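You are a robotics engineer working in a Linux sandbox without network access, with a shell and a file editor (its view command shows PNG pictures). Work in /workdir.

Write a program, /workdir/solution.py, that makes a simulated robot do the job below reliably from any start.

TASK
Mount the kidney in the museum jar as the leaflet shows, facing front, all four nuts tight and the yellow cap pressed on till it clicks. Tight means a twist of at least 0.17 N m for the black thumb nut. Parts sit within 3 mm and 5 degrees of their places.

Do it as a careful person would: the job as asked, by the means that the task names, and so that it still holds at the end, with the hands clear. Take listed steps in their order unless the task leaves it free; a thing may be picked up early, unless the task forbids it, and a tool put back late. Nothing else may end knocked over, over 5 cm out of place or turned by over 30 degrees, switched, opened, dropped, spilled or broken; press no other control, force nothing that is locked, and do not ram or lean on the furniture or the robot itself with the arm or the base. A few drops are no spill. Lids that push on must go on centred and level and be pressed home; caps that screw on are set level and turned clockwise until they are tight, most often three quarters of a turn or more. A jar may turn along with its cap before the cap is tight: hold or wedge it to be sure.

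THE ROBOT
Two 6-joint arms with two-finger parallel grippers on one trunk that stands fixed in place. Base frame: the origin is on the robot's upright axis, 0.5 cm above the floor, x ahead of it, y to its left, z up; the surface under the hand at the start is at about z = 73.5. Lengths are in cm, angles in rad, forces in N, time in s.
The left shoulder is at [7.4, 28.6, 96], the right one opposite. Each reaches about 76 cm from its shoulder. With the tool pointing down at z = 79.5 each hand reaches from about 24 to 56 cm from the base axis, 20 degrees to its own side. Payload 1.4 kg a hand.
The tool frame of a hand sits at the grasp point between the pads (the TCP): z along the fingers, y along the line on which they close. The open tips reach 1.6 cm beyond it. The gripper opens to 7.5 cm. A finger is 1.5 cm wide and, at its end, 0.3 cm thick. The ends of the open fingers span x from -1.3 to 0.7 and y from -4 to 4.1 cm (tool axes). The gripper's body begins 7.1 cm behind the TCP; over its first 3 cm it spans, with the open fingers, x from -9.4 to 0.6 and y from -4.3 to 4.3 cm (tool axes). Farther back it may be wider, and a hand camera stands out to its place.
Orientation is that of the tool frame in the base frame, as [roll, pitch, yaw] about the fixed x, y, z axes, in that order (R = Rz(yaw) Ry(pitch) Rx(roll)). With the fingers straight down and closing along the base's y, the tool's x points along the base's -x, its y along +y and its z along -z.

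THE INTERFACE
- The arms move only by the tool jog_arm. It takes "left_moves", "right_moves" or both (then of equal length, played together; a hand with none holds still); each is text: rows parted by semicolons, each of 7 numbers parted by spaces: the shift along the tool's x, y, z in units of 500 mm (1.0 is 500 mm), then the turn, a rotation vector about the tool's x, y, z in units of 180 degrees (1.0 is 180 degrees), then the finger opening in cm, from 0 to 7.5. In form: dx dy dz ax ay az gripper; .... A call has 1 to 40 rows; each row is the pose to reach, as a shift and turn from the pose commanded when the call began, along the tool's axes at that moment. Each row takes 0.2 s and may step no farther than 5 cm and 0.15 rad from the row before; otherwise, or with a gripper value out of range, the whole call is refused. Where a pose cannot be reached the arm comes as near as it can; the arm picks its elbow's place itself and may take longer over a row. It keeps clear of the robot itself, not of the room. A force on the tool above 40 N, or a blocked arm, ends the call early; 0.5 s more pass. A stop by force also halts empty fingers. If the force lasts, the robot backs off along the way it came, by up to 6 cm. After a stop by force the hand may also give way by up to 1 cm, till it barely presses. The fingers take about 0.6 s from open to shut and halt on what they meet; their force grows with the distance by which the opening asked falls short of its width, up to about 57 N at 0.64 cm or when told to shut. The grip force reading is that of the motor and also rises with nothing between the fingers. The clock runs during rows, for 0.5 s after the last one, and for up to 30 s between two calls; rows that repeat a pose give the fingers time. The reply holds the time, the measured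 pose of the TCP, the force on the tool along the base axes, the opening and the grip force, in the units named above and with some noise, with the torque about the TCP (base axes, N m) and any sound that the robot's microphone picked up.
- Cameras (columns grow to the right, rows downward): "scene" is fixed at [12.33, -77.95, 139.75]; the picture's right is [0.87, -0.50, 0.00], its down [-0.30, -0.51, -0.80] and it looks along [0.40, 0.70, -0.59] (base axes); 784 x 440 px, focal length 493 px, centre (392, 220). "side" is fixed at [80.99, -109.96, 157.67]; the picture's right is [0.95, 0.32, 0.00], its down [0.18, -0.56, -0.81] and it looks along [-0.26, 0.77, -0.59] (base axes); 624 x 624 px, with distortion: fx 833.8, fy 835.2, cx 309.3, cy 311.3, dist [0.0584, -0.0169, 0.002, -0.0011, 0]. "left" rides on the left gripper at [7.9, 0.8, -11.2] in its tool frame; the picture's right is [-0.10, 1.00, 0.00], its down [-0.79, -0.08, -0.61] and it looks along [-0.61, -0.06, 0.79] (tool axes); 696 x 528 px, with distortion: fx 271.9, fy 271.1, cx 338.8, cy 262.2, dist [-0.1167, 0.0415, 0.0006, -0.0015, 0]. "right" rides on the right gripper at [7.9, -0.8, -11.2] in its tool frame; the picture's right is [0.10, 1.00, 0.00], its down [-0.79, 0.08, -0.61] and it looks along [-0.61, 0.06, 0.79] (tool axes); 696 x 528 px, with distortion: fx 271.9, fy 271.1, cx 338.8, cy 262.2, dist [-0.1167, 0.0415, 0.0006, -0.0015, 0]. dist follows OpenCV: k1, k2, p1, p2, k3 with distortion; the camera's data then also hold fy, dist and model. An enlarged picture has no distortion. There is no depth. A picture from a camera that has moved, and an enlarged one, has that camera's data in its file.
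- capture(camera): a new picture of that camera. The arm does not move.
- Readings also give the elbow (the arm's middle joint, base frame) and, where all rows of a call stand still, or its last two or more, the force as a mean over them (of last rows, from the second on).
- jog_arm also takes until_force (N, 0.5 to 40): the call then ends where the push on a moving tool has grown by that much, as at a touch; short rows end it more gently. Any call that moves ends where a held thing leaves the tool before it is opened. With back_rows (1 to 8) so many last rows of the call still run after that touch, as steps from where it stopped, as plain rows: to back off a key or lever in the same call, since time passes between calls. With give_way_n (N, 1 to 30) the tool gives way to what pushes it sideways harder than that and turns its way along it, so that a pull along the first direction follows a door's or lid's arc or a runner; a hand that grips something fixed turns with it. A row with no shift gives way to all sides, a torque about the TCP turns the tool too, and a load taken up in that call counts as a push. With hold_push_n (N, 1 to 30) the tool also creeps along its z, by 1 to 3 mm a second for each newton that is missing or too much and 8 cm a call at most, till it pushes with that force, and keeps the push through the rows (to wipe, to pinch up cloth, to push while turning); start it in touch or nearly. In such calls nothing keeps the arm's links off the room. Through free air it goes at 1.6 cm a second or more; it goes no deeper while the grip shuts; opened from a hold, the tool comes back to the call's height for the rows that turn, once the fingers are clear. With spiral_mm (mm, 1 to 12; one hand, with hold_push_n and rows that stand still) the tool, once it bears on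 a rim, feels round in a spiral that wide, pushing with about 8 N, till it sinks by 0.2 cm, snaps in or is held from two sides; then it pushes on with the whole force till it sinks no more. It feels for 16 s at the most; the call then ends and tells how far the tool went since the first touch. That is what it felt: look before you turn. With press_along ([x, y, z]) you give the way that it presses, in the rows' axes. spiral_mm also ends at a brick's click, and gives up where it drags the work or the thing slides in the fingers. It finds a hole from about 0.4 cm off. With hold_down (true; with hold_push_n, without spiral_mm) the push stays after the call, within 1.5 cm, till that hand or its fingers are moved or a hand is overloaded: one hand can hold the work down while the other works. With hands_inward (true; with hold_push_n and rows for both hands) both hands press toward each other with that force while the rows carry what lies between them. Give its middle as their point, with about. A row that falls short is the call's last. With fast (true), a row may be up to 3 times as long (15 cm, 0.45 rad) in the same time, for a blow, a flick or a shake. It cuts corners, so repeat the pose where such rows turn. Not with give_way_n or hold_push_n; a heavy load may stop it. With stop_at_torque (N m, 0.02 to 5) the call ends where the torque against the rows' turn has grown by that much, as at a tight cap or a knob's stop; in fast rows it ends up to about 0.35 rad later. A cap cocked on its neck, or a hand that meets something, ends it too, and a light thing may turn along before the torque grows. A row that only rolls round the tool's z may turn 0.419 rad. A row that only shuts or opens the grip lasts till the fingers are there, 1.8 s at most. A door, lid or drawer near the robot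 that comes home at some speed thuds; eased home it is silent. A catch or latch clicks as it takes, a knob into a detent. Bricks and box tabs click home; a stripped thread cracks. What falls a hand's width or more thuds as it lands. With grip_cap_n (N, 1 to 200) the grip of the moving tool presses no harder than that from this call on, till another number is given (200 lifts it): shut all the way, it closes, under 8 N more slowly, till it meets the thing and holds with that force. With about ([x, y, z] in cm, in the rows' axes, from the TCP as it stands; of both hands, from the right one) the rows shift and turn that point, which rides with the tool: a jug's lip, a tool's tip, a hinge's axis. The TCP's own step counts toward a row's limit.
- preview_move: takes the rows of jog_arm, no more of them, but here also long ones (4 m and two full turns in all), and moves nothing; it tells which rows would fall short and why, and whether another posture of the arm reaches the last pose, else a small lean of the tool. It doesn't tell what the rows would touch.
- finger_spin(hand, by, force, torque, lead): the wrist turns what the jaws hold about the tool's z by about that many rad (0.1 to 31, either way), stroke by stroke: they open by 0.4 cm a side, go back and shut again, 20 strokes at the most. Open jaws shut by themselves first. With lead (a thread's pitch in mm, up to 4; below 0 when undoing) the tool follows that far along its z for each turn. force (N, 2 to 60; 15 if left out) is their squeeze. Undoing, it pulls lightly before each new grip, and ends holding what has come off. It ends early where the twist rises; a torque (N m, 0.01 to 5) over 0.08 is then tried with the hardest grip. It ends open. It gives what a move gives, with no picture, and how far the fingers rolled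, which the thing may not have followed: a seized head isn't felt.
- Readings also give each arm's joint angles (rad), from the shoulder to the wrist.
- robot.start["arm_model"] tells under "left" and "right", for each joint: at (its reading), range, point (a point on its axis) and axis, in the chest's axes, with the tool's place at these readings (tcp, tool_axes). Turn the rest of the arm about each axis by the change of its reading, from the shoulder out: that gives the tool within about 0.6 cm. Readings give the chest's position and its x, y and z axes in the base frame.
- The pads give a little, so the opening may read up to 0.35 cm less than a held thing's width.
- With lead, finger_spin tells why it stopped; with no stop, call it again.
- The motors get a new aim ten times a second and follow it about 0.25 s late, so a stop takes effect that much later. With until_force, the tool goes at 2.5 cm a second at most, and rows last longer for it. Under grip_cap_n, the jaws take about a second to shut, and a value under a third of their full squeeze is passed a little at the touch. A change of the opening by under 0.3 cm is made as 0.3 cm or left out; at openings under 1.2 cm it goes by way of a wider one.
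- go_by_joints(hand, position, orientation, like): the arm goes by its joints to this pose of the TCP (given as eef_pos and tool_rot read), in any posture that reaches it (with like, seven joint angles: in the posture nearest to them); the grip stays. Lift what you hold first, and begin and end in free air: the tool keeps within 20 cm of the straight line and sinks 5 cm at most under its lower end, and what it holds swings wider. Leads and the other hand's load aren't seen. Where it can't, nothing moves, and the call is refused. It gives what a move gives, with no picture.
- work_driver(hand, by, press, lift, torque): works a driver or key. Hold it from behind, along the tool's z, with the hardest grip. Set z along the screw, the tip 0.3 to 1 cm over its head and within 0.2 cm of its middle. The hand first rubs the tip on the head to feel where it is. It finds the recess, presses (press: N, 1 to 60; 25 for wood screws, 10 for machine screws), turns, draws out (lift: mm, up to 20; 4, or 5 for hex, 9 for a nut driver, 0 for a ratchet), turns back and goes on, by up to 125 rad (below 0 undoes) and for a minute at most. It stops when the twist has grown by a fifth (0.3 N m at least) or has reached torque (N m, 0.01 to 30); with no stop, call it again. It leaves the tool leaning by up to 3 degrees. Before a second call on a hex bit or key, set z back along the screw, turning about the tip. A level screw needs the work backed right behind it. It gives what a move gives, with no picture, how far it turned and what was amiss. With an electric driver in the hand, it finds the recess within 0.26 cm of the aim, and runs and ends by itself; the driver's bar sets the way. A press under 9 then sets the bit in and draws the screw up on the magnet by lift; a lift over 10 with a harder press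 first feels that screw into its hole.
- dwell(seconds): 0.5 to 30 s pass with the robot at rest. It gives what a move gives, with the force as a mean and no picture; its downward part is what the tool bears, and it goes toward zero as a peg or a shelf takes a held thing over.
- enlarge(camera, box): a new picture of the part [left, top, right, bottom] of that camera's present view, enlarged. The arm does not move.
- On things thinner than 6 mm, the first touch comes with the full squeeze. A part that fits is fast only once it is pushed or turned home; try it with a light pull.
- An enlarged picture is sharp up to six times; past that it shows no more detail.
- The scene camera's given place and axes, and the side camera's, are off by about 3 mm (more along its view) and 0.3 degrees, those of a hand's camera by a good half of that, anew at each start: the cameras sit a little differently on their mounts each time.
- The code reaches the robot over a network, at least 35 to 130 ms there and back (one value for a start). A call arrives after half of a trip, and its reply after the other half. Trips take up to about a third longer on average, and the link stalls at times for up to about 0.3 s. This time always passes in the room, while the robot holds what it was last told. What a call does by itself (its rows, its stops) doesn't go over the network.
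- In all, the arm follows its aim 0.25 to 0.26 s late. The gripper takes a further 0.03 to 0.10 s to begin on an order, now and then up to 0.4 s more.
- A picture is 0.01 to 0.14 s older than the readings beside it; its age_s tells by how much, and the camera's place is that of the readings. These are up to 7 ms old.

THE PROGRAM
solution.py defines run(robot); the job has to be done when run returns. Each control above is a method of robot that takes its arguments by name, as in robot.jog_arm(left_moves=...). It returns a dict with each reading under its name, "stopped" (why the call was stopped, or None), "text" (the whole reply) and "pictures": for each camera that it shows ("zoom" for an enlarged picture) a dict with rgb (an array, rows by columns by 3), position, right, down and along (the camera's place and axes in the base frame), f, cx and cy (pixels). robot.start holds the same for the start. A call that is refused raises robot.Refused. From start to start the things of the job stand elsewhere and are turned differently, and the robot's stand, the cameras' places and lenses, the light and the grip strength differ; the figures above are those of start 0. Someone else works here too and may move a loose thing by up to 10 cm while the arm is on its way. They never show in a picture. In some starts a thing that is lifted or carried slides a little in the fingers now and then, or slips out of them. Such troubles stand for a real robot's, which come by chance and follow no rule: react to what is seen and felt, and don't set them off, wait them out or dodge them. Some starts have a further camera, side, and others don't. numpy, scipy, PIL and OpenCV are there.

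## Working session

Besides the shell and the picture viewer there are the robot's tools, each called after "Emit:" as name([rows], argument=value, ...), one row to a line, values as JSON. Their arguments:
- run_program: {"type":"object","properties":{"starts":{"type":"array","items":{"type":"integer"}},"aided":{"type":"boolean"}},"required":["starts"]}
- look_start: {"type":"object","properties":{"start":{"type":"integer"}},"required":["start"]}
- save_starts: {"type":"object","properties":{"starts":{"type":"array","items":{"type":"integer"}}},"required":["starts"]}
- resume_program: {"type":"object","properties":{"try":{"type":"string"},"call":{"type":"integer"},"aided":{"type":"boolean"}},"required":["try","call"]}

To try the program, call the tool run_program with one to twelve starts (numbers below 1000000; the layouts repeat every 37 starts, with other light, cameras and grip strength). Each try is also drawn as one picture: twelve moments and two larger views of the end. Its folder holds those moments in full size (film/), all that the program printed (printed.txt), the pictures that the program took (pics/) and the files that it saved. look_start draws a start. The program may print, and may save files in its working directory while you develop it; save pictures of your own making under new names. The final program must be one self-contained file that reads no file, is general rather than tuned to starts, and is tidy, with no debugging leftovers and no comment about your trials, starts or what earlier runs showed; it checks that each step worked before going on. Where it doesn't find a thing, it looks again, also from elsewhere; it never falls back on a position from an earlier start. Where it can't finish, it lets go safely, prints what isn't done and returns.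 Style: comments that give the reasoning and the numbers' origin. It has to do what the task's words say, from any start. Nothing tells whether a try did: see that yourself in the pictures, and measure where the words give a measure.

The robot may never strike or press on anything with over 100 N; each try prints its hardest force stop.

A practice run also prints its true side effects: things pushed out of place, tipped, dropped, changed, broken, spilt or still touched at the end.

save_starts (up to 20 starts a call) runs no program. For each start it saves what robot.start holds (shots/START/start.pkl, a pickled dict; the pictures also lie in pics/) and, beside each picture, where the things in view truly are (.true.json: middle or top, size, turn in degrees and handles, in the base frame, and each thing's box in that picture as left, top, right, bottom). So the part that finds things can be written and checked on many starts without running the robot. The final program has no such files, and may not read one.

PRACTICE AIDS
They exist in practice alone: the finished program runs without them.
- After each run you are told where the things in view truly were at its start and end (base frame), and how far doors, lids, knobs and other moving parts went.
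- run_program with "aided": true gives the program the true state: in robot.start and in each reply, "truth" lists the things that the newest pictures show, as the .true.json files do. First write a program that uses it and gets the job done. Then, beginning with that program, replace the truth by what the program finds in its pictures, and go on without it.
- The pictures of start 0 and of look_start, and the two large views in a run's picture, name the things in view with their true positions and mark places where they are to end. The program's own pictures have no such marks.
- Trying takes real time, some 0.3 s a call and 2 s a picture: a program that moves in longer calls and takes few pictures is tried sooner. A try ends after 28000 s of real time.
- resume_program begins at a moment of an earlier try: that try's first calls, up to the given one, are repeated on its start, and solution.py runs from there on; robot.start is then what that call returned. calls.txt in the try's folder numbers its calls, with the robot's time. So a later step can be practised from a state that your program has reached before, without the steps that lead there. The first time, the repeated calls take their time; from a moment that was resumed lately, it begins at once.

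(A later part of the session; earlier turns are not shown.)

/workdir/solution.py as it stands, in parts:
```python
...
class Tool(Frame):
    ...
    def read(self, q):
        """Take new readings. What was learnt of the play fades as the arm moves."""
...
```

Emit:
run_program(starts=[129,130,131,132,133,134,135,136,137,138,139,140])

```text
start 129: the program ran to its end; ended at 1888 s after 1125 calls; force stops 0; side effects: none; picture: runs/064_start129/film.png
truly, at the start (base frame, cm): blue backing plate middle [67.7, 11.7, 81.2], turned -75.0 degrees; kidney mount middle [60.9, 9.8, 81.1], turned -75.0 degrees; red fibre gasket middle [42.1, 13.2, 76.4], turned -107.0 degrees; clear jar lid middle [37.7, -6.7, 76.2], turned -104.0 degrees; black thumb nut middle [45.4, -31.3, 75.5], turned 156.0 degrees; black thumb nut middle [29.2, -28.4, 75.5], turned -9.0 degrees; black thumb nut middle [47.0, -20.6, 75.5], turned -39.0 degrees; black thumb nut middle [52.5, -26.2, 75.5], turned 15.0 degrees; yellow filler cap middle [37.6, -24.5, 75.6], turned -173.0 degrees; museum jar middle [52.2, -7.5, 83.1], turned -103.0 degrees; gasket rest middle [42.1, 13.2, 75.5], turned -107.0 degrees
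truly, at the end (base frame, cm): blue backing plate middle [53.4, -7.6, 82.6], turned -91.0 degrees; kidney mount middle [50.8, -7.5, 82.6], turned -91.0 degrees; red fibre gasket middle [51.4, -7.5, 89.0], turned -91.0 degrees; clear jar lid middle [51.5, -7.6, 90.6], turned -91.0 degrees; black thumb nut middle [47.4, -14.2, 90.7], turned 157.0 degrees; black thumb nut middle [55.2, -14.4, 90.7], turned -112.0 degrees; black thumb nut middle [47.7, -0.6, 90.7], turned -89.0 degrees; black thumb nut middle [55.5, -0.8, 90.7], turned -7.0 degrees; yellow filler cap middle [51.5, -7.6, 91.5], turned -168.0 degrees; molar tooth middle [44.3, -66.5, 78.1], turned -103.0 degrees; incisor tooth middle [43.0, -72.2, 78.4], turned -103.0 degrees; canine tooth middle [50.8, -68.0, 78.6], turned -103.0 degrees; gasket rest middle [42.1, 13.2, 75.5], turned -107.0 degrees
The kidney is mounted and the jar is closed.

start 130: the program ran to its end; ended at 1805 s after 1133 calls; force stops 0; side effects: none; picture: runs/064_start130/film.png
truly, at the start (base frame, cm): blue backing plate middle [62.5, 22.5, 80.6], turned -121.0 degrees; kidney mount middle [56.4, 26.1, 80.6], turned -121.0 degrees; red fibre gasket middle [41.8, 29.9, 75.8], turned -87.0 degrees; clear jar lid middle [50.5, -28.2, 75.6], turned 55.0 degrees; black thumb nut middle [33.9, -4.6, 74.9], turned -24.0 degrees; black thumb nut middle [47.6, -11.8, 74.9], turned -36.0 degrees; black thumb nut middle [38.4, -10.8, 74.9], turned 18.0 degrees; black thumb nut middle [32.0, -13.4, 74.9], turned 7.0 degrees; yellow filler cap middle [38.2, -17.7, 75.0], turned 24.0 degrees; museum jar middle [49.6, 4.8, 82.6], turned -96.0 degrees; molar tooth middle [49.4, -54.8, 77.5], turned -96.0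 degrees; gasket rest middle [41.8, 29.9, 74.9], turned -87.0 degrees; incisor tooth middle [48.8, -60.5, 77.8], turned -96.0 degrees; premolar tooth middle [48.2, -66.3, 77.7], turned -96.0 degrees; canine tooth middle [55.9, -55.4, 78.1], turned -96.0 degrees; molar tooth middle [55.4, -61.2, 77.5], turned -96.0 degrees
truly, at the end (base frame, cm): blue backing plate middle [51.5, 4.5, 82.0], turned -96.0 degrees; kidney mount middle [49.0, 4.9, 82.0], turned -96.0 degrees; red fibre gasket middle [49.6, 4.9, 88.4], turned -95.0 degrees; clear jar lid middle [49.6, 4.8, 90.0], turned 84.0 degrees; black thumb nut middle [46.4, 11.9, 90.1], turned 13.0 degrees; black thumb nut middle [52.8, -2.4, 90.1], turned -130.0 degrees; black thumb nut middle [45.1, -1.6, 90.1], turned -115.0 degrees; black thumb nut middle [54.2, 11.2, 90.1], turned 47.0 degrees; yellow filler cap middle [49.6, 4.8, 90.9], turned 97.0 degrees; gasket rest middle [41.8, 29.9, 74.9], turned -87.0 degrees; molar tooth middle [49.4, -54.8, 77.5], turned -96.0 degrees; incisor tooth middle [48.8, -60.5, 77.8], turned -96.0 degrees; canine tooth middle [55.9, -55.4, 78.1], turned -96.0 degrees; premolar tooth middle [48.2, -66.3, 77.7], turned -96.0 degrees; molar tooth middle [55.4, -61.2, 77.5], turned -96.0 degrees; tooth holder middle [51.8, -63.8, 76.0], turned -96.0 degrees
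The kidney is mounted and the jar is closed.

start 131: the program ran to its end; ended at 1799 s after 1103 calls; force stops 0; side effects: none; picture: runs/064_start131/film.png
truly, at the start (base frame, cm): blue backing plate middle [65.9, 17.9, 80.4], turned -102.0 degrees; kidney mount middle [59.0, 19.4, 80.4], turned -102.0 degrees; red fibre gasket middle [35.0, 27.8, 75.6], turned -75.0 degrees; clear jar lid middle [54.3, -23.5, 75.4], turned -21.0 degrees; black thumb nut middle [28.2, -12.5, 74.7], turned 9.0 degrees; black thumb nut middle [28.1, -21.9, 74.7], turned 62.0 degrees; black thumb nut middle [38.1, -1.3, 74.7], turned 11.0 degrees; black thumb nut middle [36.4, -12.9, 74.7], turned 5.0 degrees; yellow filler cap middle [45.6, -36.4, 74.8], turned 15.0 degrees; museum jar middle [48.0, 0.3, 82.3], turned -93.0 degrees; gasket rest middle [35.0, 27.8, 74.7], turned -75.0 degrees
truly, at the end (base frame, cm): blue backing plate middle [50.0, 0.2, 81.8], turned -93.0 degrees; kidney mount middle [47.4, 0.3, 81.8], turned -93.0 degrees; red fibre gasket middle [48.0, 0.2, 88.2], turned -93.0 degrees; clear jar lid middle [48.1, 0.2, 89.8], turned 87.0 degrees; black thumb nut middle [52.3, 6.9, 89.9], turned 56.0 degrees; black thumb nut middle [43.8, -6.3, 89.9], turned -27.0 degrees; black thumb nut middle [44.5, 7.2, 89.9], turned 16.0 degrees; black thumb nut middle [51.6, -6.7, 89.9], turned -61.0 degrees; yellow filler cap middle [48.1, 0.2, 90.7], turned 19.0 degrees; gasket rest middle [35.0, 27.8, 74.7], turned -75.0 degrees; molar tooth middle [50.6, -59.3, 77.3], turned -93.0 degrees; incisor tooth middle [50.3, -65.1, 77.6], turned -93.0 degrees; canine tooth middle [57.2, -59.6, 77.8], turned -93.0 degrees; premolar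 tooth middle [50.0, -70.8, 77.4], turned -93.0 degrees
Mishap: I don't see the nut where it should be
The kidney is mounted and the jar is closed.

start 132: the program ran to its end; ended at 1930 s after 1224 calls; force stops 0; side effects: none; picture: runs/064_start132/film.png
truly, at the start (base frame, cm): blue backing plate middle [60.5, 16.8, 79.4], turned -110.0 degrees; kidney mount middle [53.9, 19.2, 79.4], turned -110.0 degrees; red fibre gasket middle [39.5, 17.6, 74.6], turned -67.0 degrees; clear jar lid middle [59.6, -32.0, 74.4], turned 46.0 degrees; black thumb nut middle [52.2, -18.5, 73.7], turned -1.0 degrees; black thumb nut middle [37.7, -28.7, 73.7], turned 17.0 degrees; black thumb nut middle [42.0, -13.8, 73.7], turned 31.0 degrees; black thumb nut middle [35.4, -19.9, 73.7], turned 14.0 degrees; yellow filler cap middle [46.0, -37.9, 73.8], turned -43.0 degrees; gasket rest middle [39.5, 17.6, 73.7], turned -67.0 degrees; museum jar middle [54.1, -3.3, 81.4], turned -86.0 degrees; plate holder middle [57.1, 18.0, 74.7], turned -110.0 degrees
truly, at the end (base frame, cm): blue backing plate middle [57.1, -4.2, 80.8], turned -93.0 degrees; kidney mount middle [54.5, -4.0, 80.8], turned -93.0 degrees; red fibre gasket middle [55.2, -4.0, 87.2], turned -93.0 degrees; clear jar lid middle [55.2, -4.1, 88.8], turned 87.0 degrees; black thumb nut middle [51.7, 3.0, 88.9], turned -80.0 degrees; black thumb nut middle [50.9, -10.6, 88.9], turned 7.0 degrees; black thumb nut middle [58.6, -11.0, 88.9], turned -11.0 degrees; black thumb nut middle [59.5, 2.5, 88.9], turned 17.0 degrees; yellow filler cap middle [55.2, -4.1, 89.7], turned -30.0 degrees; gasket rest middle [39.5, 17.6, 73.7], turned -67.0 degrees
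Mishap: the fingers shut to 0.00 cm on the nut
The kidney is mounted and the jar is closed.

start 133: the program ran to its end; ended at 1838 s after 1082 calls; force stops 0; side effects: none; picture: runs/064_start133/film.png
truly, at the start (base frame, cm): blue backing plate middle [67.1, 21.2, 80.3], turned -76.0 degrees; kidney mount middle [60.2, 19.6, 80.3], turned -76.0 degrees; red fibre gasket middle [41.3, 18.9, 75.5], turned -88.0 degrees; clear jar lid middle [61.8, -30.6, 75.3], turned -17.0 degrees; black thumb nut middle [41.1, -12.1, 74.6], turned 68.0 degrees; black thumb nut middle [37.7, -21.2, 74.6], turned 13.0 degrees; black thumb nut middle [49.5, -19.5, 74.6], turned -10.0 degrees; black thumb nut middle [43.3, -20.6, 74.6], turned 11.0 degrees; yellow filler cap middle [42.6, -28.5, 74.7], turned -29.0 degrees; gasket rest middle [41.3, 18.9, 74.6], turned -88.0 degrees; museum jar middle [55.9, -4.0, 82.3], turned -92.0 degrees; plate holder middle [63.6, 20.4, 75.6], turned -76.0 degrees
truly, at the end (base frame, cm): blue backing plate middle [57.2, -3.7, 81.7], turned -99.0 degrees; kidney mount middle [54.6, -3.5, 81.7], turned -99.0 degrees; red fibre gasket middle [55.3, -3.5, 88.1], turned -99.0 degrees; clear jar lid middle [55.2, -3.5, 89.7], turned 81.0 degrees; black thumb nut middle [52.4, 3.9, 89.8], turned -28.0 degrees; black thumb nut middle [50.3, -9.6, 89.8], turned -12.0 degrees; black thumb nut middle [58.1, -10.8, 89.8], turned -149.0 degrees; black thumb nut middle [60.1, 2.7, 89.8], turned -49.0 degrees; yellow filler cap middle [55.2, -3.5, 90.7], turned -18.0 degrees; gasket rest middle [41.3, 18.9, 74.6], turned -88.0 degrees
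The kidney is mounted and the jar is closed.

start 134: the program ran to its end; ended at 1704 s after 1118 calls; force stops 0; side effects: none; picture: runs/064_start134/film.png
truly, at the start (base frame, cm): blue backing plate middle [70.4, 12.3, 79.6], turned -79.0 degrees; kidney mount middle [63.4, 10.9, 79.6], turned -79.0 degrees; red fibre gasket middle [41.8, 16.8, 74.8], turned -87.0 degrees; clear jar lid middle [70.5, -9.5, 74.6], turned 175.0 degrees; black thumb nut middle [33.1, -24.6, 73.9], turned -29.0 degrees; black thumb nut middle [39.9, -36.8, 73.9], turned -15.0 degrees; black thumb nut middle [39.4, -18.7, 73.9], turned 3.0 degrees; black thumb nut middle [54.0, -25.0, 73.9], turned -49.0 degrees; yellow filler cap middle [34.5, -45.8, 74.0], turned -17.0 degrees; museum jar middle [53.3, -11.0, 81.6], turned -96.0 degrees; gasket rest middle [41.8, 16.8, 73.9], turned -87.0 degrees
truly, at the end (base frame, cm): blue backing plate middle [55.2, -11.3, 81.0], turned -96.0 degrees; kidney mount middle [52.7, -10.8, 81.0], turned -97.0 degrees; red fibre gasket middle [53.3, -11.0, 87.4], turned -97.0 degrees; clear jar lid middle [53.4, -11.1, 89.0], turned 83.0 degrees; black thumb nut middle [48.7, -17.3, 89.1], turned -100.0 degrees; black thumb nut middle [57.9, -4.7, 89.1], turned -51.0 degrees; black thumb nut middle [56.4, -18.2, 89.1], turned -56.0 degrees; black thumb nut middle [50.2, -3.8, 89.1], turned -136.0 degrees; yellow filler cap middle [53.4, -11.1, 89.9], turned -42.0 degrees; gasket rest middle [41.8, 16.8, 73.9], turned -87.0 degrees
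The kidney is mounted and the jar is closed.

start 135: the program ran to its end; ended at 1826 s after 1138 calls; force stops 0; side effects: none; picture: runs/064_start135/film.png
truly, at the start (base frame, cm): blue backing plate middle [70.4, 12.4, 79.5], turned -106.0 degrees; kidney mount middle [63.6, 14.3, 79.4], turned -106.0 degrees; red fibre gasket middle [47.0, 20.7, 74.7], turned -101.0 degrees; clear jar lid middle [65.1, -31.9, 74.5], turned 27.0 degrees; black thumb nut middle [39.7, -17.4, 73.8], turned 1.0 degrees; black thumb nut middle [45.1, -26.7, 73.8], turned 2.0 degrees; black thumb nut middle [45.0, -10.2, 73.8], turned -38.0 degrees; black thumb nut middle [38.4, -22.5, 73.8], turned -4.0 degrees; yellow filler cap middle [44.0, -20.4, 73.9], turned 91.0 degrees; museum jar middle [57.7, -6.9, 81.4], turned -92.0 degrees; gasket rest middle [47.0, 20.7, 73.8], turned -101.0 degrees
truly, at the end (base frame, cm): blue backing plate middle [58.9, -6.7, 80.9], turned -80.0 degrees; kidney mount middle [56.4, -7.3, 80.9], turned -81.0 degrees; red fibre gasket middle [57.0, -7.1, 87.3], turned -81.0 degrees; clear jar lid middle [57.1, -7.2, 88.9], turned 99.0 degrees; black thumb nut middle [52.0, -1.0, 89.0], turned -55.0 degrees; black thumb nut middle [54.2, -14.4, 89.0], turned -65.0 degrees; black thumb nut middle [59.7, 0.3, 89.0], turned -120.0 degrees; black thumb nut middle [61.9, -13.1, 89.0], turned -92.0 degrees; yellow filler cap middle [57.1, -7.2, 89.8], turned 46.0 degrees; gasket rest middle [47.0, 20.7, 73.8], turned -101.0 degrees
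The kidney is mounted and the jar is closed.

start 136: the program ran to its end; ended at 1725 s after 1147 calls; force stops 0; side effects: none; picture: runs/064_start136/film.png
truly, at the start (base frame, cm): blue backing plate middle [59.1, 38.9, 79.7], turned -69.0 degrees; kidney mount middle [52.6, 36.3, 79.7], turned -69.0 degrees; red fibre gasket middle [33.2, 39.1, 74.9], turned -59.0 degrees; clear jar lid middle [61.5, -12.1, 74.7], turned 169.0 degrees; black thumb nut middle [33.9, -0.4, 74.0], turned 14.0 degrees; black thumb nut middle [39.1, -9.2, 74.0], turned 35.0 degrees; black thumb nut middle [31.7, 5.6, 74.0], turned 134.0 degrees; black thumb nut middle [49.2, -15.6, 74.0], turned -147.0 degrees; yellow filler cap middle [49.6, -24.9, 74.1], turned -57.0 degrees; gasket rest middle [33.2, 39.1, 74.0], turned -59.0 degrees; museum jar middle [49.0, 13.1, 81.6], turned -81.0 degrees; plate holder middle [55.8, 37.6, 75.0], turned -69.0 degrees; molar tooth middle [63.9, -44.6, 76.6], turned -81.0 degrees; incisor tooth middle [64.8, -50.3, 76.9], turned -81.0 degrees; premolar tooth middle [65.7, -56.0, 76.7], turned -81.0 degrees
truly, at the end (base frame, cm): blue backing plate middle [50.9, 13.5, 81.1], turned -81.0 degrees; kidney mount middle [48.4, 13.0, 81.1], turned -81.0 degrees; red fibre gasket middle [49.0, 13.2, 87.5], turned -81.0 degrees; clear jar lid middle [49.0, 13.1, 89.1], turned -81.0 degrees; black thumb nut middle [46.2, 5.8, 89.2], turned -47.0 degrees; black thumb nut middle [51.8, 20.4, 89.2], turned 7.0 degrees; black thumb nut middle [53.9, 7.0, 89.2], turned 175.0 degrees; black thumb nut middle [44.1, 19.2, 89.2], turned -136.0 degrees; yellow filler cap middle [49.0, 13.1, 90.0], turned 6.0 degrees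; gasket rest middle [33.2, 39.1, 74.0], turned -59.0 degrees; plate holder middle [55.5, 37.1, 75.0], turned -62.0 degrees; museum jar middle [49.0, 13.1, 81.6], turned -81.0 degrees; molar tooth middle [63.9, -44.6, 76.6], turned -81.0 degrees
Mishap: I don't see the nut where it should be
The kidney is mounted and the jar is closed.

start 137: the program ran to its end; ended at 1757 s after 1159 calls; force stops 0; side effects: none; picture: runs/064_start137/film.png
truly, at the start (base frame, cm): blue backing plate middle [53.4, 44.8, 80.3], turned -88.0 degrees; kidney mount middle [46.3, 44.5, 80.3], turned -88.0 degrees; red fibre gasket middle [33.3, 42.4, 75.5], turned -81.0 degrees; clear jar lid middle [60.9, 0.9, 75.3], turned 15.0 degrees; black thumb nut middle [41.9, 13.3, 74.6], turned -1.0 degrees; black thumb nut middle [39.1, -8.9, 74.6], turned 22.0 degrees; black thumb nut middle [37.8, 1.5, 74.6], turned 25.0 degrees; black thumb nut middle [47.3, -0.7, 74.6], turned -140.0 degrees; yellow filler cap middle [44.3, -11.3, 74.7], turned -164.0 degrees; gasket rest middle [33.3, 42.4, 74.6], turned -81.0 degrees; molar tooth middle [64.7, -39.0, 77.2], turned -82.0 degrees; incisor tooth middle [65.5, -44.7, 77.5], turned -82.0 degrees; plate holder middle [49.8, 44.7, 75.6], turned -88.0 degrees; museum jar middle [51.0, 19.0, 82.2], turned -82.0 degrees; canine tooth middle [71.3, -38.1, 77.7], turned -82.0 degrees; premolar tooth middle [66.3, -50.5, 77.3], turned -82.0 degrees
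truly, at the end (base frame, cm): blue backing plate middle [52.8, 19.1, 81.7], turned -83.0 degrees; kidney mount middle [50.3, 18.8, 81.7], turned -83.0 degrees; red fibre gasket middle [50.8, 18.9, 88.1], turned 97.0 degrees; clear jar lid middle [51.0, 18.8, 89.7], turned -83.0 degrees; black thumb nut middle [46.2, 25.2, 89.8], turned -6.0 degrees; black thumb nut middle [55.6, 12.6, 89.8], turned -63.0 degrees; black thumb nut middle [47.8, 11.7, 89.8], turned -48.0 degrees; black thumb nut middle [53.9, 26.1, 89.8], turned 153.0 degrees; yellow filler cap middle [51.0, 18.8, 90.6], turned -103.0 degrees; gasket rest middle [33.3, 42.4, 74.6], turned -81.0 degrees; plate holder middle [49.3, 45.0, 75.6], turned -86.0 degrees; museum jar middle [50.9, 18.9, 82.2], turned -83.0 degrees; molar tooth middle [64.7, -39.0, 77.2], turned -82.0 degrees; incisor tooth middle [65.5, -44.7, 77.5], turned -82.0 degrees
The kidney is mounted and the jar is closed.

start 138: the program ran to its end; ended at 2114 s after 1371 calls; force stops 0; side effects: none; picture: runs/064_start138/film.png
truly, at the start (base frame, cm): blue backing plate middle [71.6, 31.9, 79.8], turned -78.0 degrees; kidney mount middle [64.6, 30.5, 79.7], turned -78.0 degrees; red fibre gasket middle [50.5, 27.3, 75.0], turned -75.0 degrees; clear jar lid middle [62.6, -20.6, 74.8], turned 165.0 degrees; black thumb nut middle [41.3, -9.3, 74.1], turned 22.0 degrees; black thumb nut middle [45.9, -12.9, 74.1], turned 15.0 degrees; black thumb nut middle [41.8, 2.9, 74.1], turned -7.0 degrees; black thumb nut middle [52.1, -8.1, 74.1], turned 2.0 degrees; yellow filler cap middle [38.6, -22.4, 74.2], turned 154.0 degrees; gasket rest middle [50.5, 27.3, 74.1], turned -75.0 degrees;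 molar tooth middle [61.6, -53.8, 76.7], turned -94.0 degrees; incisor tooth middle [61.2, -59.6, 77.0], turned -94.0 degrees
truly, at the end (base frame, cm): blue backing plate middle [60.3, 5.8, 81.2], turned -79.0 degrees; kidney mount middle [57.8, 5.3, 81.2], turned -79.0 degrees; red fibre gasket middle [58.3, 5.6, 87.6], turned -79.0 degrees; clear jar lid middle [58.5, 5.4, 89.2], turned 101.0 degrees; black thumb nut middle [55.8, -1.9, 89.3], turned -9.0 degrees; black thumb nut middle [60.9, 12.9, 89.3], turned 13.0 degrees; black thumb nut middle [63.5, -0.4, 89.3], turned -11.0 degrees; black thumb nut middle [53.3, 11.5, 89.3], turned -72.0 degrees; yellow filler cap middle [58.5, 5.4, 90.1], turned -129.0 degrees; gasket rest middle [50.5, 27.3, 74.1], turned -75.0 degrees; molar tooth middle [61.6, -53.8, 76.7], turned -94.0 degrees
Mishap: I don't see the nut where it should be
The kidney is mounted and the jar is closed.

start 139: the program ran to its end; ended at 1757 s after 1228 calls; force stops 0; side effects: none; picture: runs/064_start139/film.png
truly, at the start (base frame, cm): blue backing plate middle [72.7, 16.9, 80.2], turned -111.0 degrees; kidney mount middle [66.1, 19.4, 80.2], turned -111.0 degrees; red fibre gasket middle [52.0, 20.8, 75.4], turned -127.0 degrees; clear jar lid middle [56.4, -26.4, 75.2], turned 66.0 degrees; black thumb nut middle [38.4, -12.0, 74.5], turned 18.0 degrees; black thumb nut middle [31.8, -13.3, 74.5], turned -23.0 degrees; black thumb nut middle [34.0, -7.0, 74.5], turned -9.0 degrees; black thumb nut middle [38.7, -18.0, 74.5], turned 2.0 degrees; yellow filler cap middle [38.7, -29.7, 74.6], turned -11.0 degrees; museum jar middle [52.5, -1.6, 82.1], turned -98.0 degrees; gasket rest middle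 [52.0, 20.8, 74.5], turned -127.0 degrees
truly, at the end (base frame, cm): blue backing plate middle [53.5, -1.5, 81.6], turned -91.0 degrees; kidney mount middle [51.0, -1.4, 81.6], turned -91.0 degrees; red fibre gasket middle [51.6, -1.5, 88.0], turned -91.0 degrees; clear jar lid middle [51.6, -1.6, 89.6], turned 88.0 degrees; black thumb nut middle [47.9, 5.4, 89.7], turned 61.0 degrees; black thumb nut middle [47.5, -8.2, 89.7], turned -91.0 degrees; black thumb nut middle [55.3, -8.4, 89.7], turned -92.0 degrees; black thumb nut middle [55.7, 5.2, 89.7], turned 7.0 degrees; yellow filler cap middle [51.6, -1.6, 90.5], turned -6.0 degrees; molar tooth middle [49.8, -61.1, 77.1], turned -98.0 degrees; incisor tooth middle [48.9, -66.8, 77.4], turned -98.0 degrees; canine tooth middle [56.3, -62.0, 77.6], turned -98.0 degrees; gasket rest middle [52.0, 20.8, 74.5], turned -127.0 degrees
Mishap: the left arm stopped in row 2 (left hand): the held thing left the tool; the commanded pose is now the measured one
Mishap: I don't see the nut where it should be
The kidney is mounted and the jar is closed.

start 140: the program ran to its end; ended at 206 s after 201 calls; force stops 0; side effects: none; picture: runs/064_start140/film.png
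truly, at the start (base frame, cm): blue backing plate middle [60.2, 13.8, 80.8], turned -126.0 degrees; kidney mount middle [54.5, 18.0, 80.7], turned -126.0 degrees; red fibre gasket middle [37.8, 24.0, 76.0], turned -90.0 degrees; clear jar lid middle [52.1, -28.3, 75.8], turned 98.0 degrees; black thumb nut middle [36.7, -12.6, 75.1], turned -19.0 degrees; black thumb nut middle [36.6, -19.7, 75.1], turned -20.0 degrees; black thumb nut middle [30.5, -7.3, 75.1], turned -27.0 degrees; black thumb nut middle [31.4, -19.3, 75.1], turned -66.0 degrees; yellow filler cap middle [31.1, -25.6, 75.2], turned -42.0 degrees; gasket rest middle [37.8, 24.0, 75.1], turned -90.0 degrees; museum jar middle [50.0, -3.9, 82.7], turned -95.0 degrees; plate holder middle [57.3, 15.9, 76.1], turned -126.0 degrees
truly, at the end (base frame, cm): blue backing plate middle [67.6, 15.6, 75.0], turned -82.0 degrees; kidney mount middle [53.1, 14.6, 80.7], turned -82.0 degrees; red fibre gasket middle [37.8, 24.0, 76.0], turned -90.0 degrees; clear jar lid middle [52.1, -28.3, 75.8], turned 98.0 degrees; black thumb nut middle [36.7, -12.6, 75.1], turned -19.0 degrees; black thumb nut middle [36.6, -19.7, 75.1], turned -20.0 degrees; black thumb nut middle [30.5, -7.3, 75.1], turned -27.0 degrees; black thumb nut middle [31.4, -19.3, 75.1], turned -66.0 degrees; yellow filler cap middle [31.1, -25.6, 75.2], turned -42.0 degrees; gasket rest middle [37.8, 24.0, 75.1], turned -90.0 degrees; molar tooth middle [50.2, -63.5, 77.7], turned -95.0 degrees; incisor tooth middle [49.6, -69.2, 78.0], turned -95.0 degrees; canine tooth middle [56.7, -64.1, 78.2], turned -95.0 degrees
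Mishap: the left arm stopped in row 4 (left hand): the held thing left the tool; the commanded pose is now the measured one
Mishap: the blue plate has fallen, and can't be taken up lying flat
Mishap: the blue plate has fallen, and can't be taken up lying flat
Mishap: the blue plate has fallen, and can't be taken up lying flat
Mishap: the blue plate has fallen, and can't be taken up lying flat
Not done: the blue plate in the rear groove; the kidney mount in the front groove; putting the holder back; the gasket on the jar; the lid on the gasket; nut 1 on and tight; nut 2 on and tight; nut 3 on and tight; nut 4 on and tight; the cap pressed on; clearing the hands
```

```bash
cd /workdir && cat fin && ./fin && wc -l solution.py && python -c "import ast;ast.parse(open('solution.py').read())" && grep -n "open(\|log(\|imwrite\|truth" solution.py | head; ls runs | tail -15
```

```text
#!/bin/bash
cat p/[1-8]*.py | grep -v '^ *log(' > ${1:-solution.py}
2304 solution.py
856:    light = cv2.GaussianBlur(np.log(flat[..., 0]), (0, 0), 0.8)      # greenish glass shows best in red
062_start127
062_start128
063_start121
064_start129
064_start130
064_start131
064_start132
064_start133
064_start134
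064_start135
064_start136
064_start137
064_start138
064_start139
064_start140
```

```bash
cd /workdir && for s in 131 132 136 138 139; do echo == $s; grep -n -i -B3 -A3 "don't see the nut\|shut to 0.00" runs/064_start$s/printed.txt | cut -c1-220 | head -40; done
```

```text
== 131
1:Mishap: I don't see the nut where it should be
2-The kidney is mounted and the jar is closed.
== 132
1:Mishap: the fingers shut to 0.00 cm on the nut
2-The kidney is mounted and the jar is closed.
== 136
1:Mishap: I don't see the nut where it should be
2-The kidney is mounted and the jar is closed.
== 138
1:Mishap: I don't see the nut where it should be
2-The kidney is mounted and the jar is closed.
== 139
1-Mishap: the left arm stopped in row 2 (left hand): the held thing left the tool; the commanded pose is now the measured one
2:Mishap: I don't see the nut where it should be
3-The kidney is mounted and the jar is closed.
```

```bash
cd /workdir && tail -30 runs/064_start140/printed.txt | cut -c1-250; sed -n 1,60p solution.py
```

```text
Mishap: the left arm stopped in row 4 (left hand): the held thing left the tool; the commanded pose is now the measured one
Mishap: the blue plate has fallen, and can't be taken up lying flat
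Mishap: the blue plate has fallen, and can't be taken up lying flat
Mishap: the blue plate has fallen, and can't be taken up lying flat
Mishap: the blue plate has fallen, and can't be taken up lying flat
Not done: the blue plate in the rear groove; the kidney mount in the front groove; putting the holder back; the gasket on the jar; the lid on the gasket; nut 1 on and tight; nut 2 on and tight; nut 3 on and tight; nut 4 on and tight; the cap pressed 
"""Mount the kidney in the museum jar, in the order of the leaflet: blue plate, kidney mount,
gasket, lid, four thumb nuts, cap.

The arms are soft, and their readings are off by far more than the millimetre that grooves and
studs allow, so all is done by sight. One Gaussian belief holds the poses of the things, the
mountings of the cameras and the errors of the joints. Each picture refines it: the things' known
outlines are laid on its edges. Reach and wrists leave few grips that will do, so grips, viewpoints
and paths are chosen on that belief with the arms' own kinematics.

Each step is checked by sight or by feel. After a mishap the hands draw back, everything is
found anew, and the step starts over. Lengths are in cm, angles in rad and forces in N.
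"""
import re
from contextlib import suppress
from dataclasses import dataclass, replace
from functools import lru_cache

import cv2
import numpy as np
from scipy.linalg import block_diag
from scipy.spatial import ConvexHull
from scipy.spatial.distance import cdist
from scipy.spatial.transform import Rotation

DEG = np.pi / 180


class Trouble(Exception):
    """A step did not work out."""


class Slipped(Trouble):
    """The fingers lost their hold on something."""


# ---------------------------------------------------------------------------
# Poses are 4 x 4 matrices. These helpers broadcast over arrays of them.
# ---------------------------------------------------------------------------

def shift(x=0.0, y=0.0, z=0.0):
    p = np.stack(np.broadcast_arrays(x, y, z), -1)
    T = np.tile(np.eye(4), p.shape[:-1] + (1, 1))
    T[..., :3, 3] = p
    return T


def turn(axis, angle):
    i, j = {"x": (1, 2), "y": (2, 0), "z": (0, 1)}[axis]
    T = np.tile(np.eye(4), np.shape(angle) + (1, 1))
    T[..., i, i] = T[..., j, j] = np.cos(angle)
    T[..., j, i] = np.sin(angle)
    T[..., i, j] = -np.sin(angle)
    return T


inv = np.linalg.inv


def apply(T, points):
    """Points (n x 3) carried by a pose, or by each of several poses."""
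```

```bash
cd /workdir && cat L; ls runs/064_start131 | head -20; grep -n "where it should be" -B25 -A5 solution.py | sed -n 1,90p
```

```text
#!/bin/bash
# usage: L run.start from-pattern [exclude-regex] [width]
d=$(ls -d /workdir/runs/${1/./*_start}); sed -n "/$2/,\$p" $d/log.txt | grep -Ev "CHECKPOINT|${3:-xxxxx}" | sed 's/  */ /g' | cut -c1-${4:-170}
calls.txt
cp_02.pkl
cp_03.pkl
cp_04.pkl
cp_05.pkl
cp_06.pkl
cp_07.pkl
cp_08.pkl
cp_09.pkl
cp_10.pkl
cp_11.pkl
cp_12.pkl
film
film.png
g01_gasket.pkl
g02_holder.pkl
g03_jar.pkl
g04_lid.pkl
g05_cap.pkl
g06_nut.pkl
1317-        """Picture some things and fit them. Returns each one's fits, best first."""
1318-        things = [t for t in things if t.tracked]
1319-        fits = self.belief.observe(self.pictures(cameras, things, points), things)
1320-        self.fits.update(fits)
1321-        return {thing: sorted((fit for (_, t), fit in fits.items() if t is thing), reverse=True) for thing in things}
1322-
1323-    def astray(self, camera, things):
1324-        """Whether a camera should have seen some of these things and saw none: then the belief has it wrong."""
1325-        return max((self.fits[camera, thing] for thing in things if (camera, thing) in self.fits), default=1) < SEEN
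1326-
1327-    def confirm(self, wanted, cameras, points=None):
1328-        """Make sure that things are about where they were believed to be. What stands on the
1329-        table may have been nudged: if in doubt, look again more widely and with all cameras.
1330-        Half the outline of a nut will then do: no more of it shows before the jar's black foot."""
1331-        things = list(dict.fromkeys(t for thing in wanted for t in self.group(thing)))
1332-        for chosen, nudged, least in (cameras, 0.04, 0.62), (self.eyes(self.left), 0.5, 0.47):
1333-            saved = self.belief.save()
1334-            for thing in things:
1335-                if thing.parent is self.table:
1336-                    thing.may_slide(nudged)
1337-            fits = self.look(chosen, things, points)
1338-            missing = [thing for thing in wanted if not found(fits[thing], least if thing in self.nuts else 0.62)]
1339-            if not missing and not all(self.astray(camera, things) for camera in cameras):
1340-                return
1341-            self.belief.restore(saved)
1342:        raise Trouble(f"I don't see the {(missing or wanted)[0].name} where it should be")
1343-
1344-    def lay(self, thing, place, yaw):
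1345-        """Suppose that a thing stands on the table about there. A flat part that has been upset
1346-        may lie aslant, partly on something low."""
1347-        aslant = thing in self.upset and not thing.round
```

```bash
cd /workdir && for s in 131 132 136 138 139; do echo == $s; grep -n -B6 -A8 "Mishap\|don't see the nut\|shut to 0.00" runs/064_start$s/log.txt | sed 's/  */ /g' | cut -c1-200 | head -36; done
```

```text
== 131
142-[336 587s] inspect [ 0.07 -0.05 0. -0.08 -0.01 -0.18] doubt 0.012
143-[336 587s] ===== STEP 7 nut 1 on and tight clock 410.5 MB 219
144-[336 587s] CHECKPOINT 07
145-[336 591s] grip left 3.0746885804859407 (-0.26 -0.44 1.86 | -180.0 28.0 -120.0)
146-[343 600s] o044 1.0s l:0.05 nut (28.51 -12.60 -0.00 | 0.0 0.0 -180.0) d0.00
147-[346 605s] o045 2.8s l:-0.01 s:0.00 nut (28.51 -12.60 -0.00 | 0.0 0.0 -180.0) d0.00
148:[346 605s] TROUBLE I don't see the nut where it should be
149-[353 613s] o046 0.7s l:0.90 r:0.75 s:0.92 holder (62.40 18.88 -0.00 | 0.0 0.0 -103.0) d0.02
150-[357 618s] o047 1.9s l:0.76/0.92/0.87 r:0.72/0.92/0.78 s:0.89/0.95/0.84 jar (48.32 0.28 -0.00 | -0.0 -0.0 -92.7) d0.05; gasket (0.02 -0.05 14.01 | -0.0 0.0 -0.2) d0.00; lid (-0.07 0.05 14.41 | -0.
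151-[361 622s] o048 0.9s l:0.96 r:0.96 s:0.96 cap (46.07 -36.33 0.00 | 0.0 -0.0 180.0) d0.01
152-[365 625s] o049 0.7s l:0.88 r:0.85 s:0.96 nut (36.70 -12.94 0.00 | 0.0 0.0 -180.0) d0.01
153-[369 631s] o050 3.1s l:-0.01 r:0.01 s:-0.01 nut (28.48 -12.60 -0.00 | 0.0 0.0 -180.0) d0.00
154-[372 634s] o051 0.2s l:0.87 s:0.95 nut (28.51 -21.91 0.00 | 0.0 0.0 180.0) d0.01
155-[376 637s] o052 0.4s l:0.90 r:0.87 s:0.96 nut (38.33 -1.27 0.00 | 0.0 0.0 -180.0) d0.01
156-[380 642s] guess 2.2s nut l(32 -16 0.85) s(32 -16 0.80) r(32 -17 0.77) l(28 -20 0.79) s(38 -0 0.59) s(37 -12 0.57) l(38 -0 0.52)
== 132
174-[536 966s] o056 2.6s l:0.34/0.79/0.74/0.81 s:0.60/0.79/0.53/- jar (53.82 -3.13 -0.00 | -0.0 0.0 -85.2) d0.01; gasket (0.01 0.02 14.00 | 0.0 0.0 -0.0) d0.00; lid (-0.09 0.08 14.39 | 0.1 0.1 0.0) d0
175-[536 966s] gap 0.015
176-[539 980s] < jog_arm stopped in row 13 (left hand): the held thing left the tool; the commanded pose is now the measured one ['stopped in row 13 (left hand): the held thing left the tool; the comm
177-[539 980s] TROUBLE the left arm stopped in row 13 (left hand): the held thing left the tool; the commanded pose is now the measured one
178-[544 997s] o057 4.2s l:0.81/0.85/0.26/0.68 s:0.68/0.82/0.54/0.81 jar (53.92 -3.03 0.00 | -0.0 0.0 -86.1) d0.15; gasket (0.01 0.02 14.00 | 0.0 0.0 -0.0) d0.00; lid (-0.09 0.08 14.39 | 0.1 0.1 0.0) 
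179-[544 997s] gap 0.015
180:[554 1023s] TROUBLE the fingers shut to 0.00 cm on the nut
181-[563 1035s] o058 0.5s l:0.91 r:0.87 s:0.82 holder (56.62 18.25 -0.00 | 0.0 -0.0 -109.3) d0.01
182-[567 1044s] o059 5.6s l:0.73/0.90/0.53/0.80 r:0.71/0.82/0.71/0.87 s:0.59/0.73/0.61/0.83 jar (54.91 -3.69 0.00 | -0.0 0.0 -93.1) d1.20; gasket (0.01 0.02 14.00 | 0.0 0.0 0.0) d0.00; lid (-0.09 0.08
183-[571 1049s] o060 0.5s l:0.90 r:0.93 s:0.92 cap (45.87 -37.64 -0.00 | 0.0 0.0 -180.0) d0.04
184-[575 1053s] o061 0.6s l:0.85 r:0.89 s:0.92 nut (51.96 -18.22 -0.00 | -0.0 0.0 -180.0) d0.01
185-[579 1056s] o062 0.7s l:0.89 r:0.87 s:0.93 nut (41.75 -13.52 0.00 | -0.0 0.0 -180.0) d0.01
186-[583 1060s] o063 0.9s l:0.85 r:0.86 s:0.92 nut (37.52 -28.45 -0.00 | -0.0 0.0 180.0) d0.01
187-[583 1061s] stroke left 52.0 [ 24. -80.]
188-[589 1074s] o064 8.0s l:0.79/0.90/-0.18/0.87 r:0.66/0.81/0.66/0.81 s:0.56/0.76/0.56/0.85 jar (54.89 -3.71 0.00 | -0.0 0.0 -93.2) d0.01; gasket (0.01 0.02 14.00 | 0.0 0.0 -0.0) d0.00; lid (-0.08 0.
== 136
160-[501 922s] gap 0.011
161-[502 924s] ===== STEP 8 nut 2 on and tight clock 697.1 MB 220
162-[502 924s] CHECKPOINT 08
163-[502 926s] grip left 3.0512001987889867 (-0.12 -0.37 1.92 | -180.0 20.0 -108.0)
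164-[509 934s] o049 0.3s l:0.04 nut (34.04 -0.39 0.00 | -0.0 0.0 -180.0) d0.00
165-[512 937s] o050 1.2s l:0.00 s:0.02 nut (34.04 -0.39 0.00 | -0.0 0.0 -180.0) d0.00
166:[512 937s] TROUBLE I don't see the nut where it should be
167-[519 947s] o051 0.5s l:0.91 r:0.91 s:0.89 holder (55.80 37.02 0.00 | 0.0 -0.0 -62.1) d0.18
168-[523 951s] o052 1.1s l:0.67/0.93/0.83/0.85 r:0.81/0.88/0.87/0.83 s:0.79/0.75/0.82/0.85 jar (49.16 13.05 0.00 | 0.0 -0.0 -81.1) d0.02; gasket (-0.06 0.03 14.00 | 0.0 0.0 0.2) d0.00; lid (-0.03 0.09
169-[527 954s] o053 0.3s l:0.97 r:0.98 s:0.98 cap (49.66 -24.92 0.00 | 0.0 0.0 -180.0) d0.01
170-[531 957s] o054 0.2s l:0.89 r:0.91 s:0.92 nut (49.27 -15.59 -0.00 | -0.0 0.0 180.0) d0.00
171-[535 962s] o055 2.8s l:0.02 r:-0.00 s:0.00 nut (34.05 -0.38 0.00 | -0.0 0.0 -180.0) d0.00
172-[539 966s] o056 0.3s l:0.86 r:0.89 s:0.95 nut (31.86 5.66 0.00 | -0.0 0.0 -180.0) d0.01
173-[543 970s] guess 1.9s nut r(42 -5 0.90) l(42 -4 0.73) s(43 -5 0.72) s(32 4 0.57) r(32 4 0.62) s(55 4 0.61) l(48 -15 0.55)
174-[547 974s] o057 0.3s l:0.91 r:0.89 s:0.93 nut (42.38 -4.65 0.00 | -0.0 0.0 180.0) d0.13
== 138
202-[586 1057s] gap 0.001
203-[587 1059s] ===== STEP 8 nut 2 on and tight clock 789.4 MB 219
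204-[587 1059s] CHECKPOINT 08
205-[587 1064s] grip right 3.7523326078587433 (0.68 0.00 1.73 | 180.0 40.0 0.0)
206-[592 1070s] o063 0.8s r:0.00 nut (41.38 -9.32 -0.00 | 0.0 0.0 180.0) d0.00
207-[595 1074s] o064 1.2s r:0.01 s:0.02 nut (41.38 -9.32 -0.00 | 0.0 0.0 180.0) d0.00
208:[595 1074s] TROUBLE I don't see the nut where it should be
209-[602 1082s] o065 0.6s l:0.92 r:0.92 s:0.93 holder (67.43 31.32 0.00 | 0.0 0.0 -77.0) d0.02
210-[606 1106s] o066 21.3s l:0.73/0.78/0.56/0.78 r:0.77/0.88/0.60/0.82 s:0.75/0.85/0.55/0.82 jar (58.52 5.66 -0.00 | -0.0 0.0 -78.4) d0.03; gasket (-0.08 -0.04 14.01 | 0.0 0.0 0.1) d0.00; lid (-0.03 0
211-[609 1111s] o067 0.2s l:0.97 r:0.98 cap (38.80 -22.33 -0.00 | 0.0 0.0 -180.0) d0.02
212-[613 1114s] o068 0.2s l:0.86 r:0.91 s:0.95 nut (52.26 -8.02 0.00 | 0.0 0.0 -180.0) d0.01
213-[617 1119s] o069 3.2s l:0.01 r:0.01 s:0.08 nut (41.41 -9.30 -0.00 | 0.0 0.0 180.0) d0.00
214-[621 1123s] o070 0.3s l:0.89 r:0.90 s:0.93 nut (41.84 2.97 0.00 | 0.0 0.0 180.0) d0.00
215-[625 1128s] guess 1.8s nut l(38 -14 0.82) r(38 -15 0.83) l(51 -7 0.69) s(42 4 0.51) l(42 4 0.50) s(51 -7 0.60) r(80 -12 0.59)
216-[628 1131s] o071 0.5s l:0.88 r:0.87 nut (38.30 -15.34 -0.00 | -0.0 0.0 -180.0) d0.92
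== 139
309-[955 1837s] gap -0.006
310-[956 1838s] ===== STEP 10 nut 4 on and tight clock 1341.1 MB 219
311-[956 1838s] CHECKPOINT 10
312-[956 1839s] grip left 2.7996086719206397 (0.12 -0.37 1.92 | 180.0 20.0 -72.0)
313-[963 1847s] o095 0.3s l:0.02 nut (38.91 -12.01 0.00 | 0.0 0.0 180.0) d0.00
314-[966 1851s] o096 2.3s l:0.01 s:0.00 nut (38.91 -12.01 0.00 | 0.0 0.0 180.0) d0.00
315:[966 1851s] TROUBLE I don't see the nut where it should be
316-[973 1859s] o097 0.7s l:0.90 r:0.88 s:0.90 holder (69.38 18.46 -0.00 | 0.0 0.0 -110.6) d0.01
317-[977 1864s] o098 1.3s l:0.79/0.85/0.84/0.83/0.73/0.76 r:0.79/0.89/0.82/0.81/0.82/0.80 s:0.91/0.94/0.77/0.83/0.89/0.89 jar (52.10 -1.51 0.00 | -0.0 0.0 -91.3) d0.02; gasket (-0.01 0.03 14.00 | -0.0
318-[981 1867s] o099 0.2s l:0.97 r:0.96 s:0.96 cap (39.27 -29.74 0.00 | 0.0 -0.0 -180.0) d0.00
319-[985 1872s] o100 2.5s l:0.01 r:0.00 s:0.00 nut (38.92 -12.00 0.00 | 0.0 0.0 180.0) d0.00
320-[989 1878s] guess 1.5s nut s(34 -10 0.83) l(33 -10 0.75) r(33 -11 0.62) s(73 -32 0.72) r(73 -32 0.67) s(57 8 0.62) l(73 -32 0.52)
321-[993 1881s] o101 0.3s l:0.90 r:0.87 s:0.91 nut (33.70 -10.88 -0.00 | 0.0 0.0 -180.0) d0.62
322-[993 1882s] grip left 3.2723529839490477 (-0.23 -0.39 1.89 | -180.0 24.0 -120.0)
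323-[1000 1891s] o102 0.1s l:0.86 nut (33.71 -10.88 -0.00 | 0.0 0.0 180.0) d0.01
```

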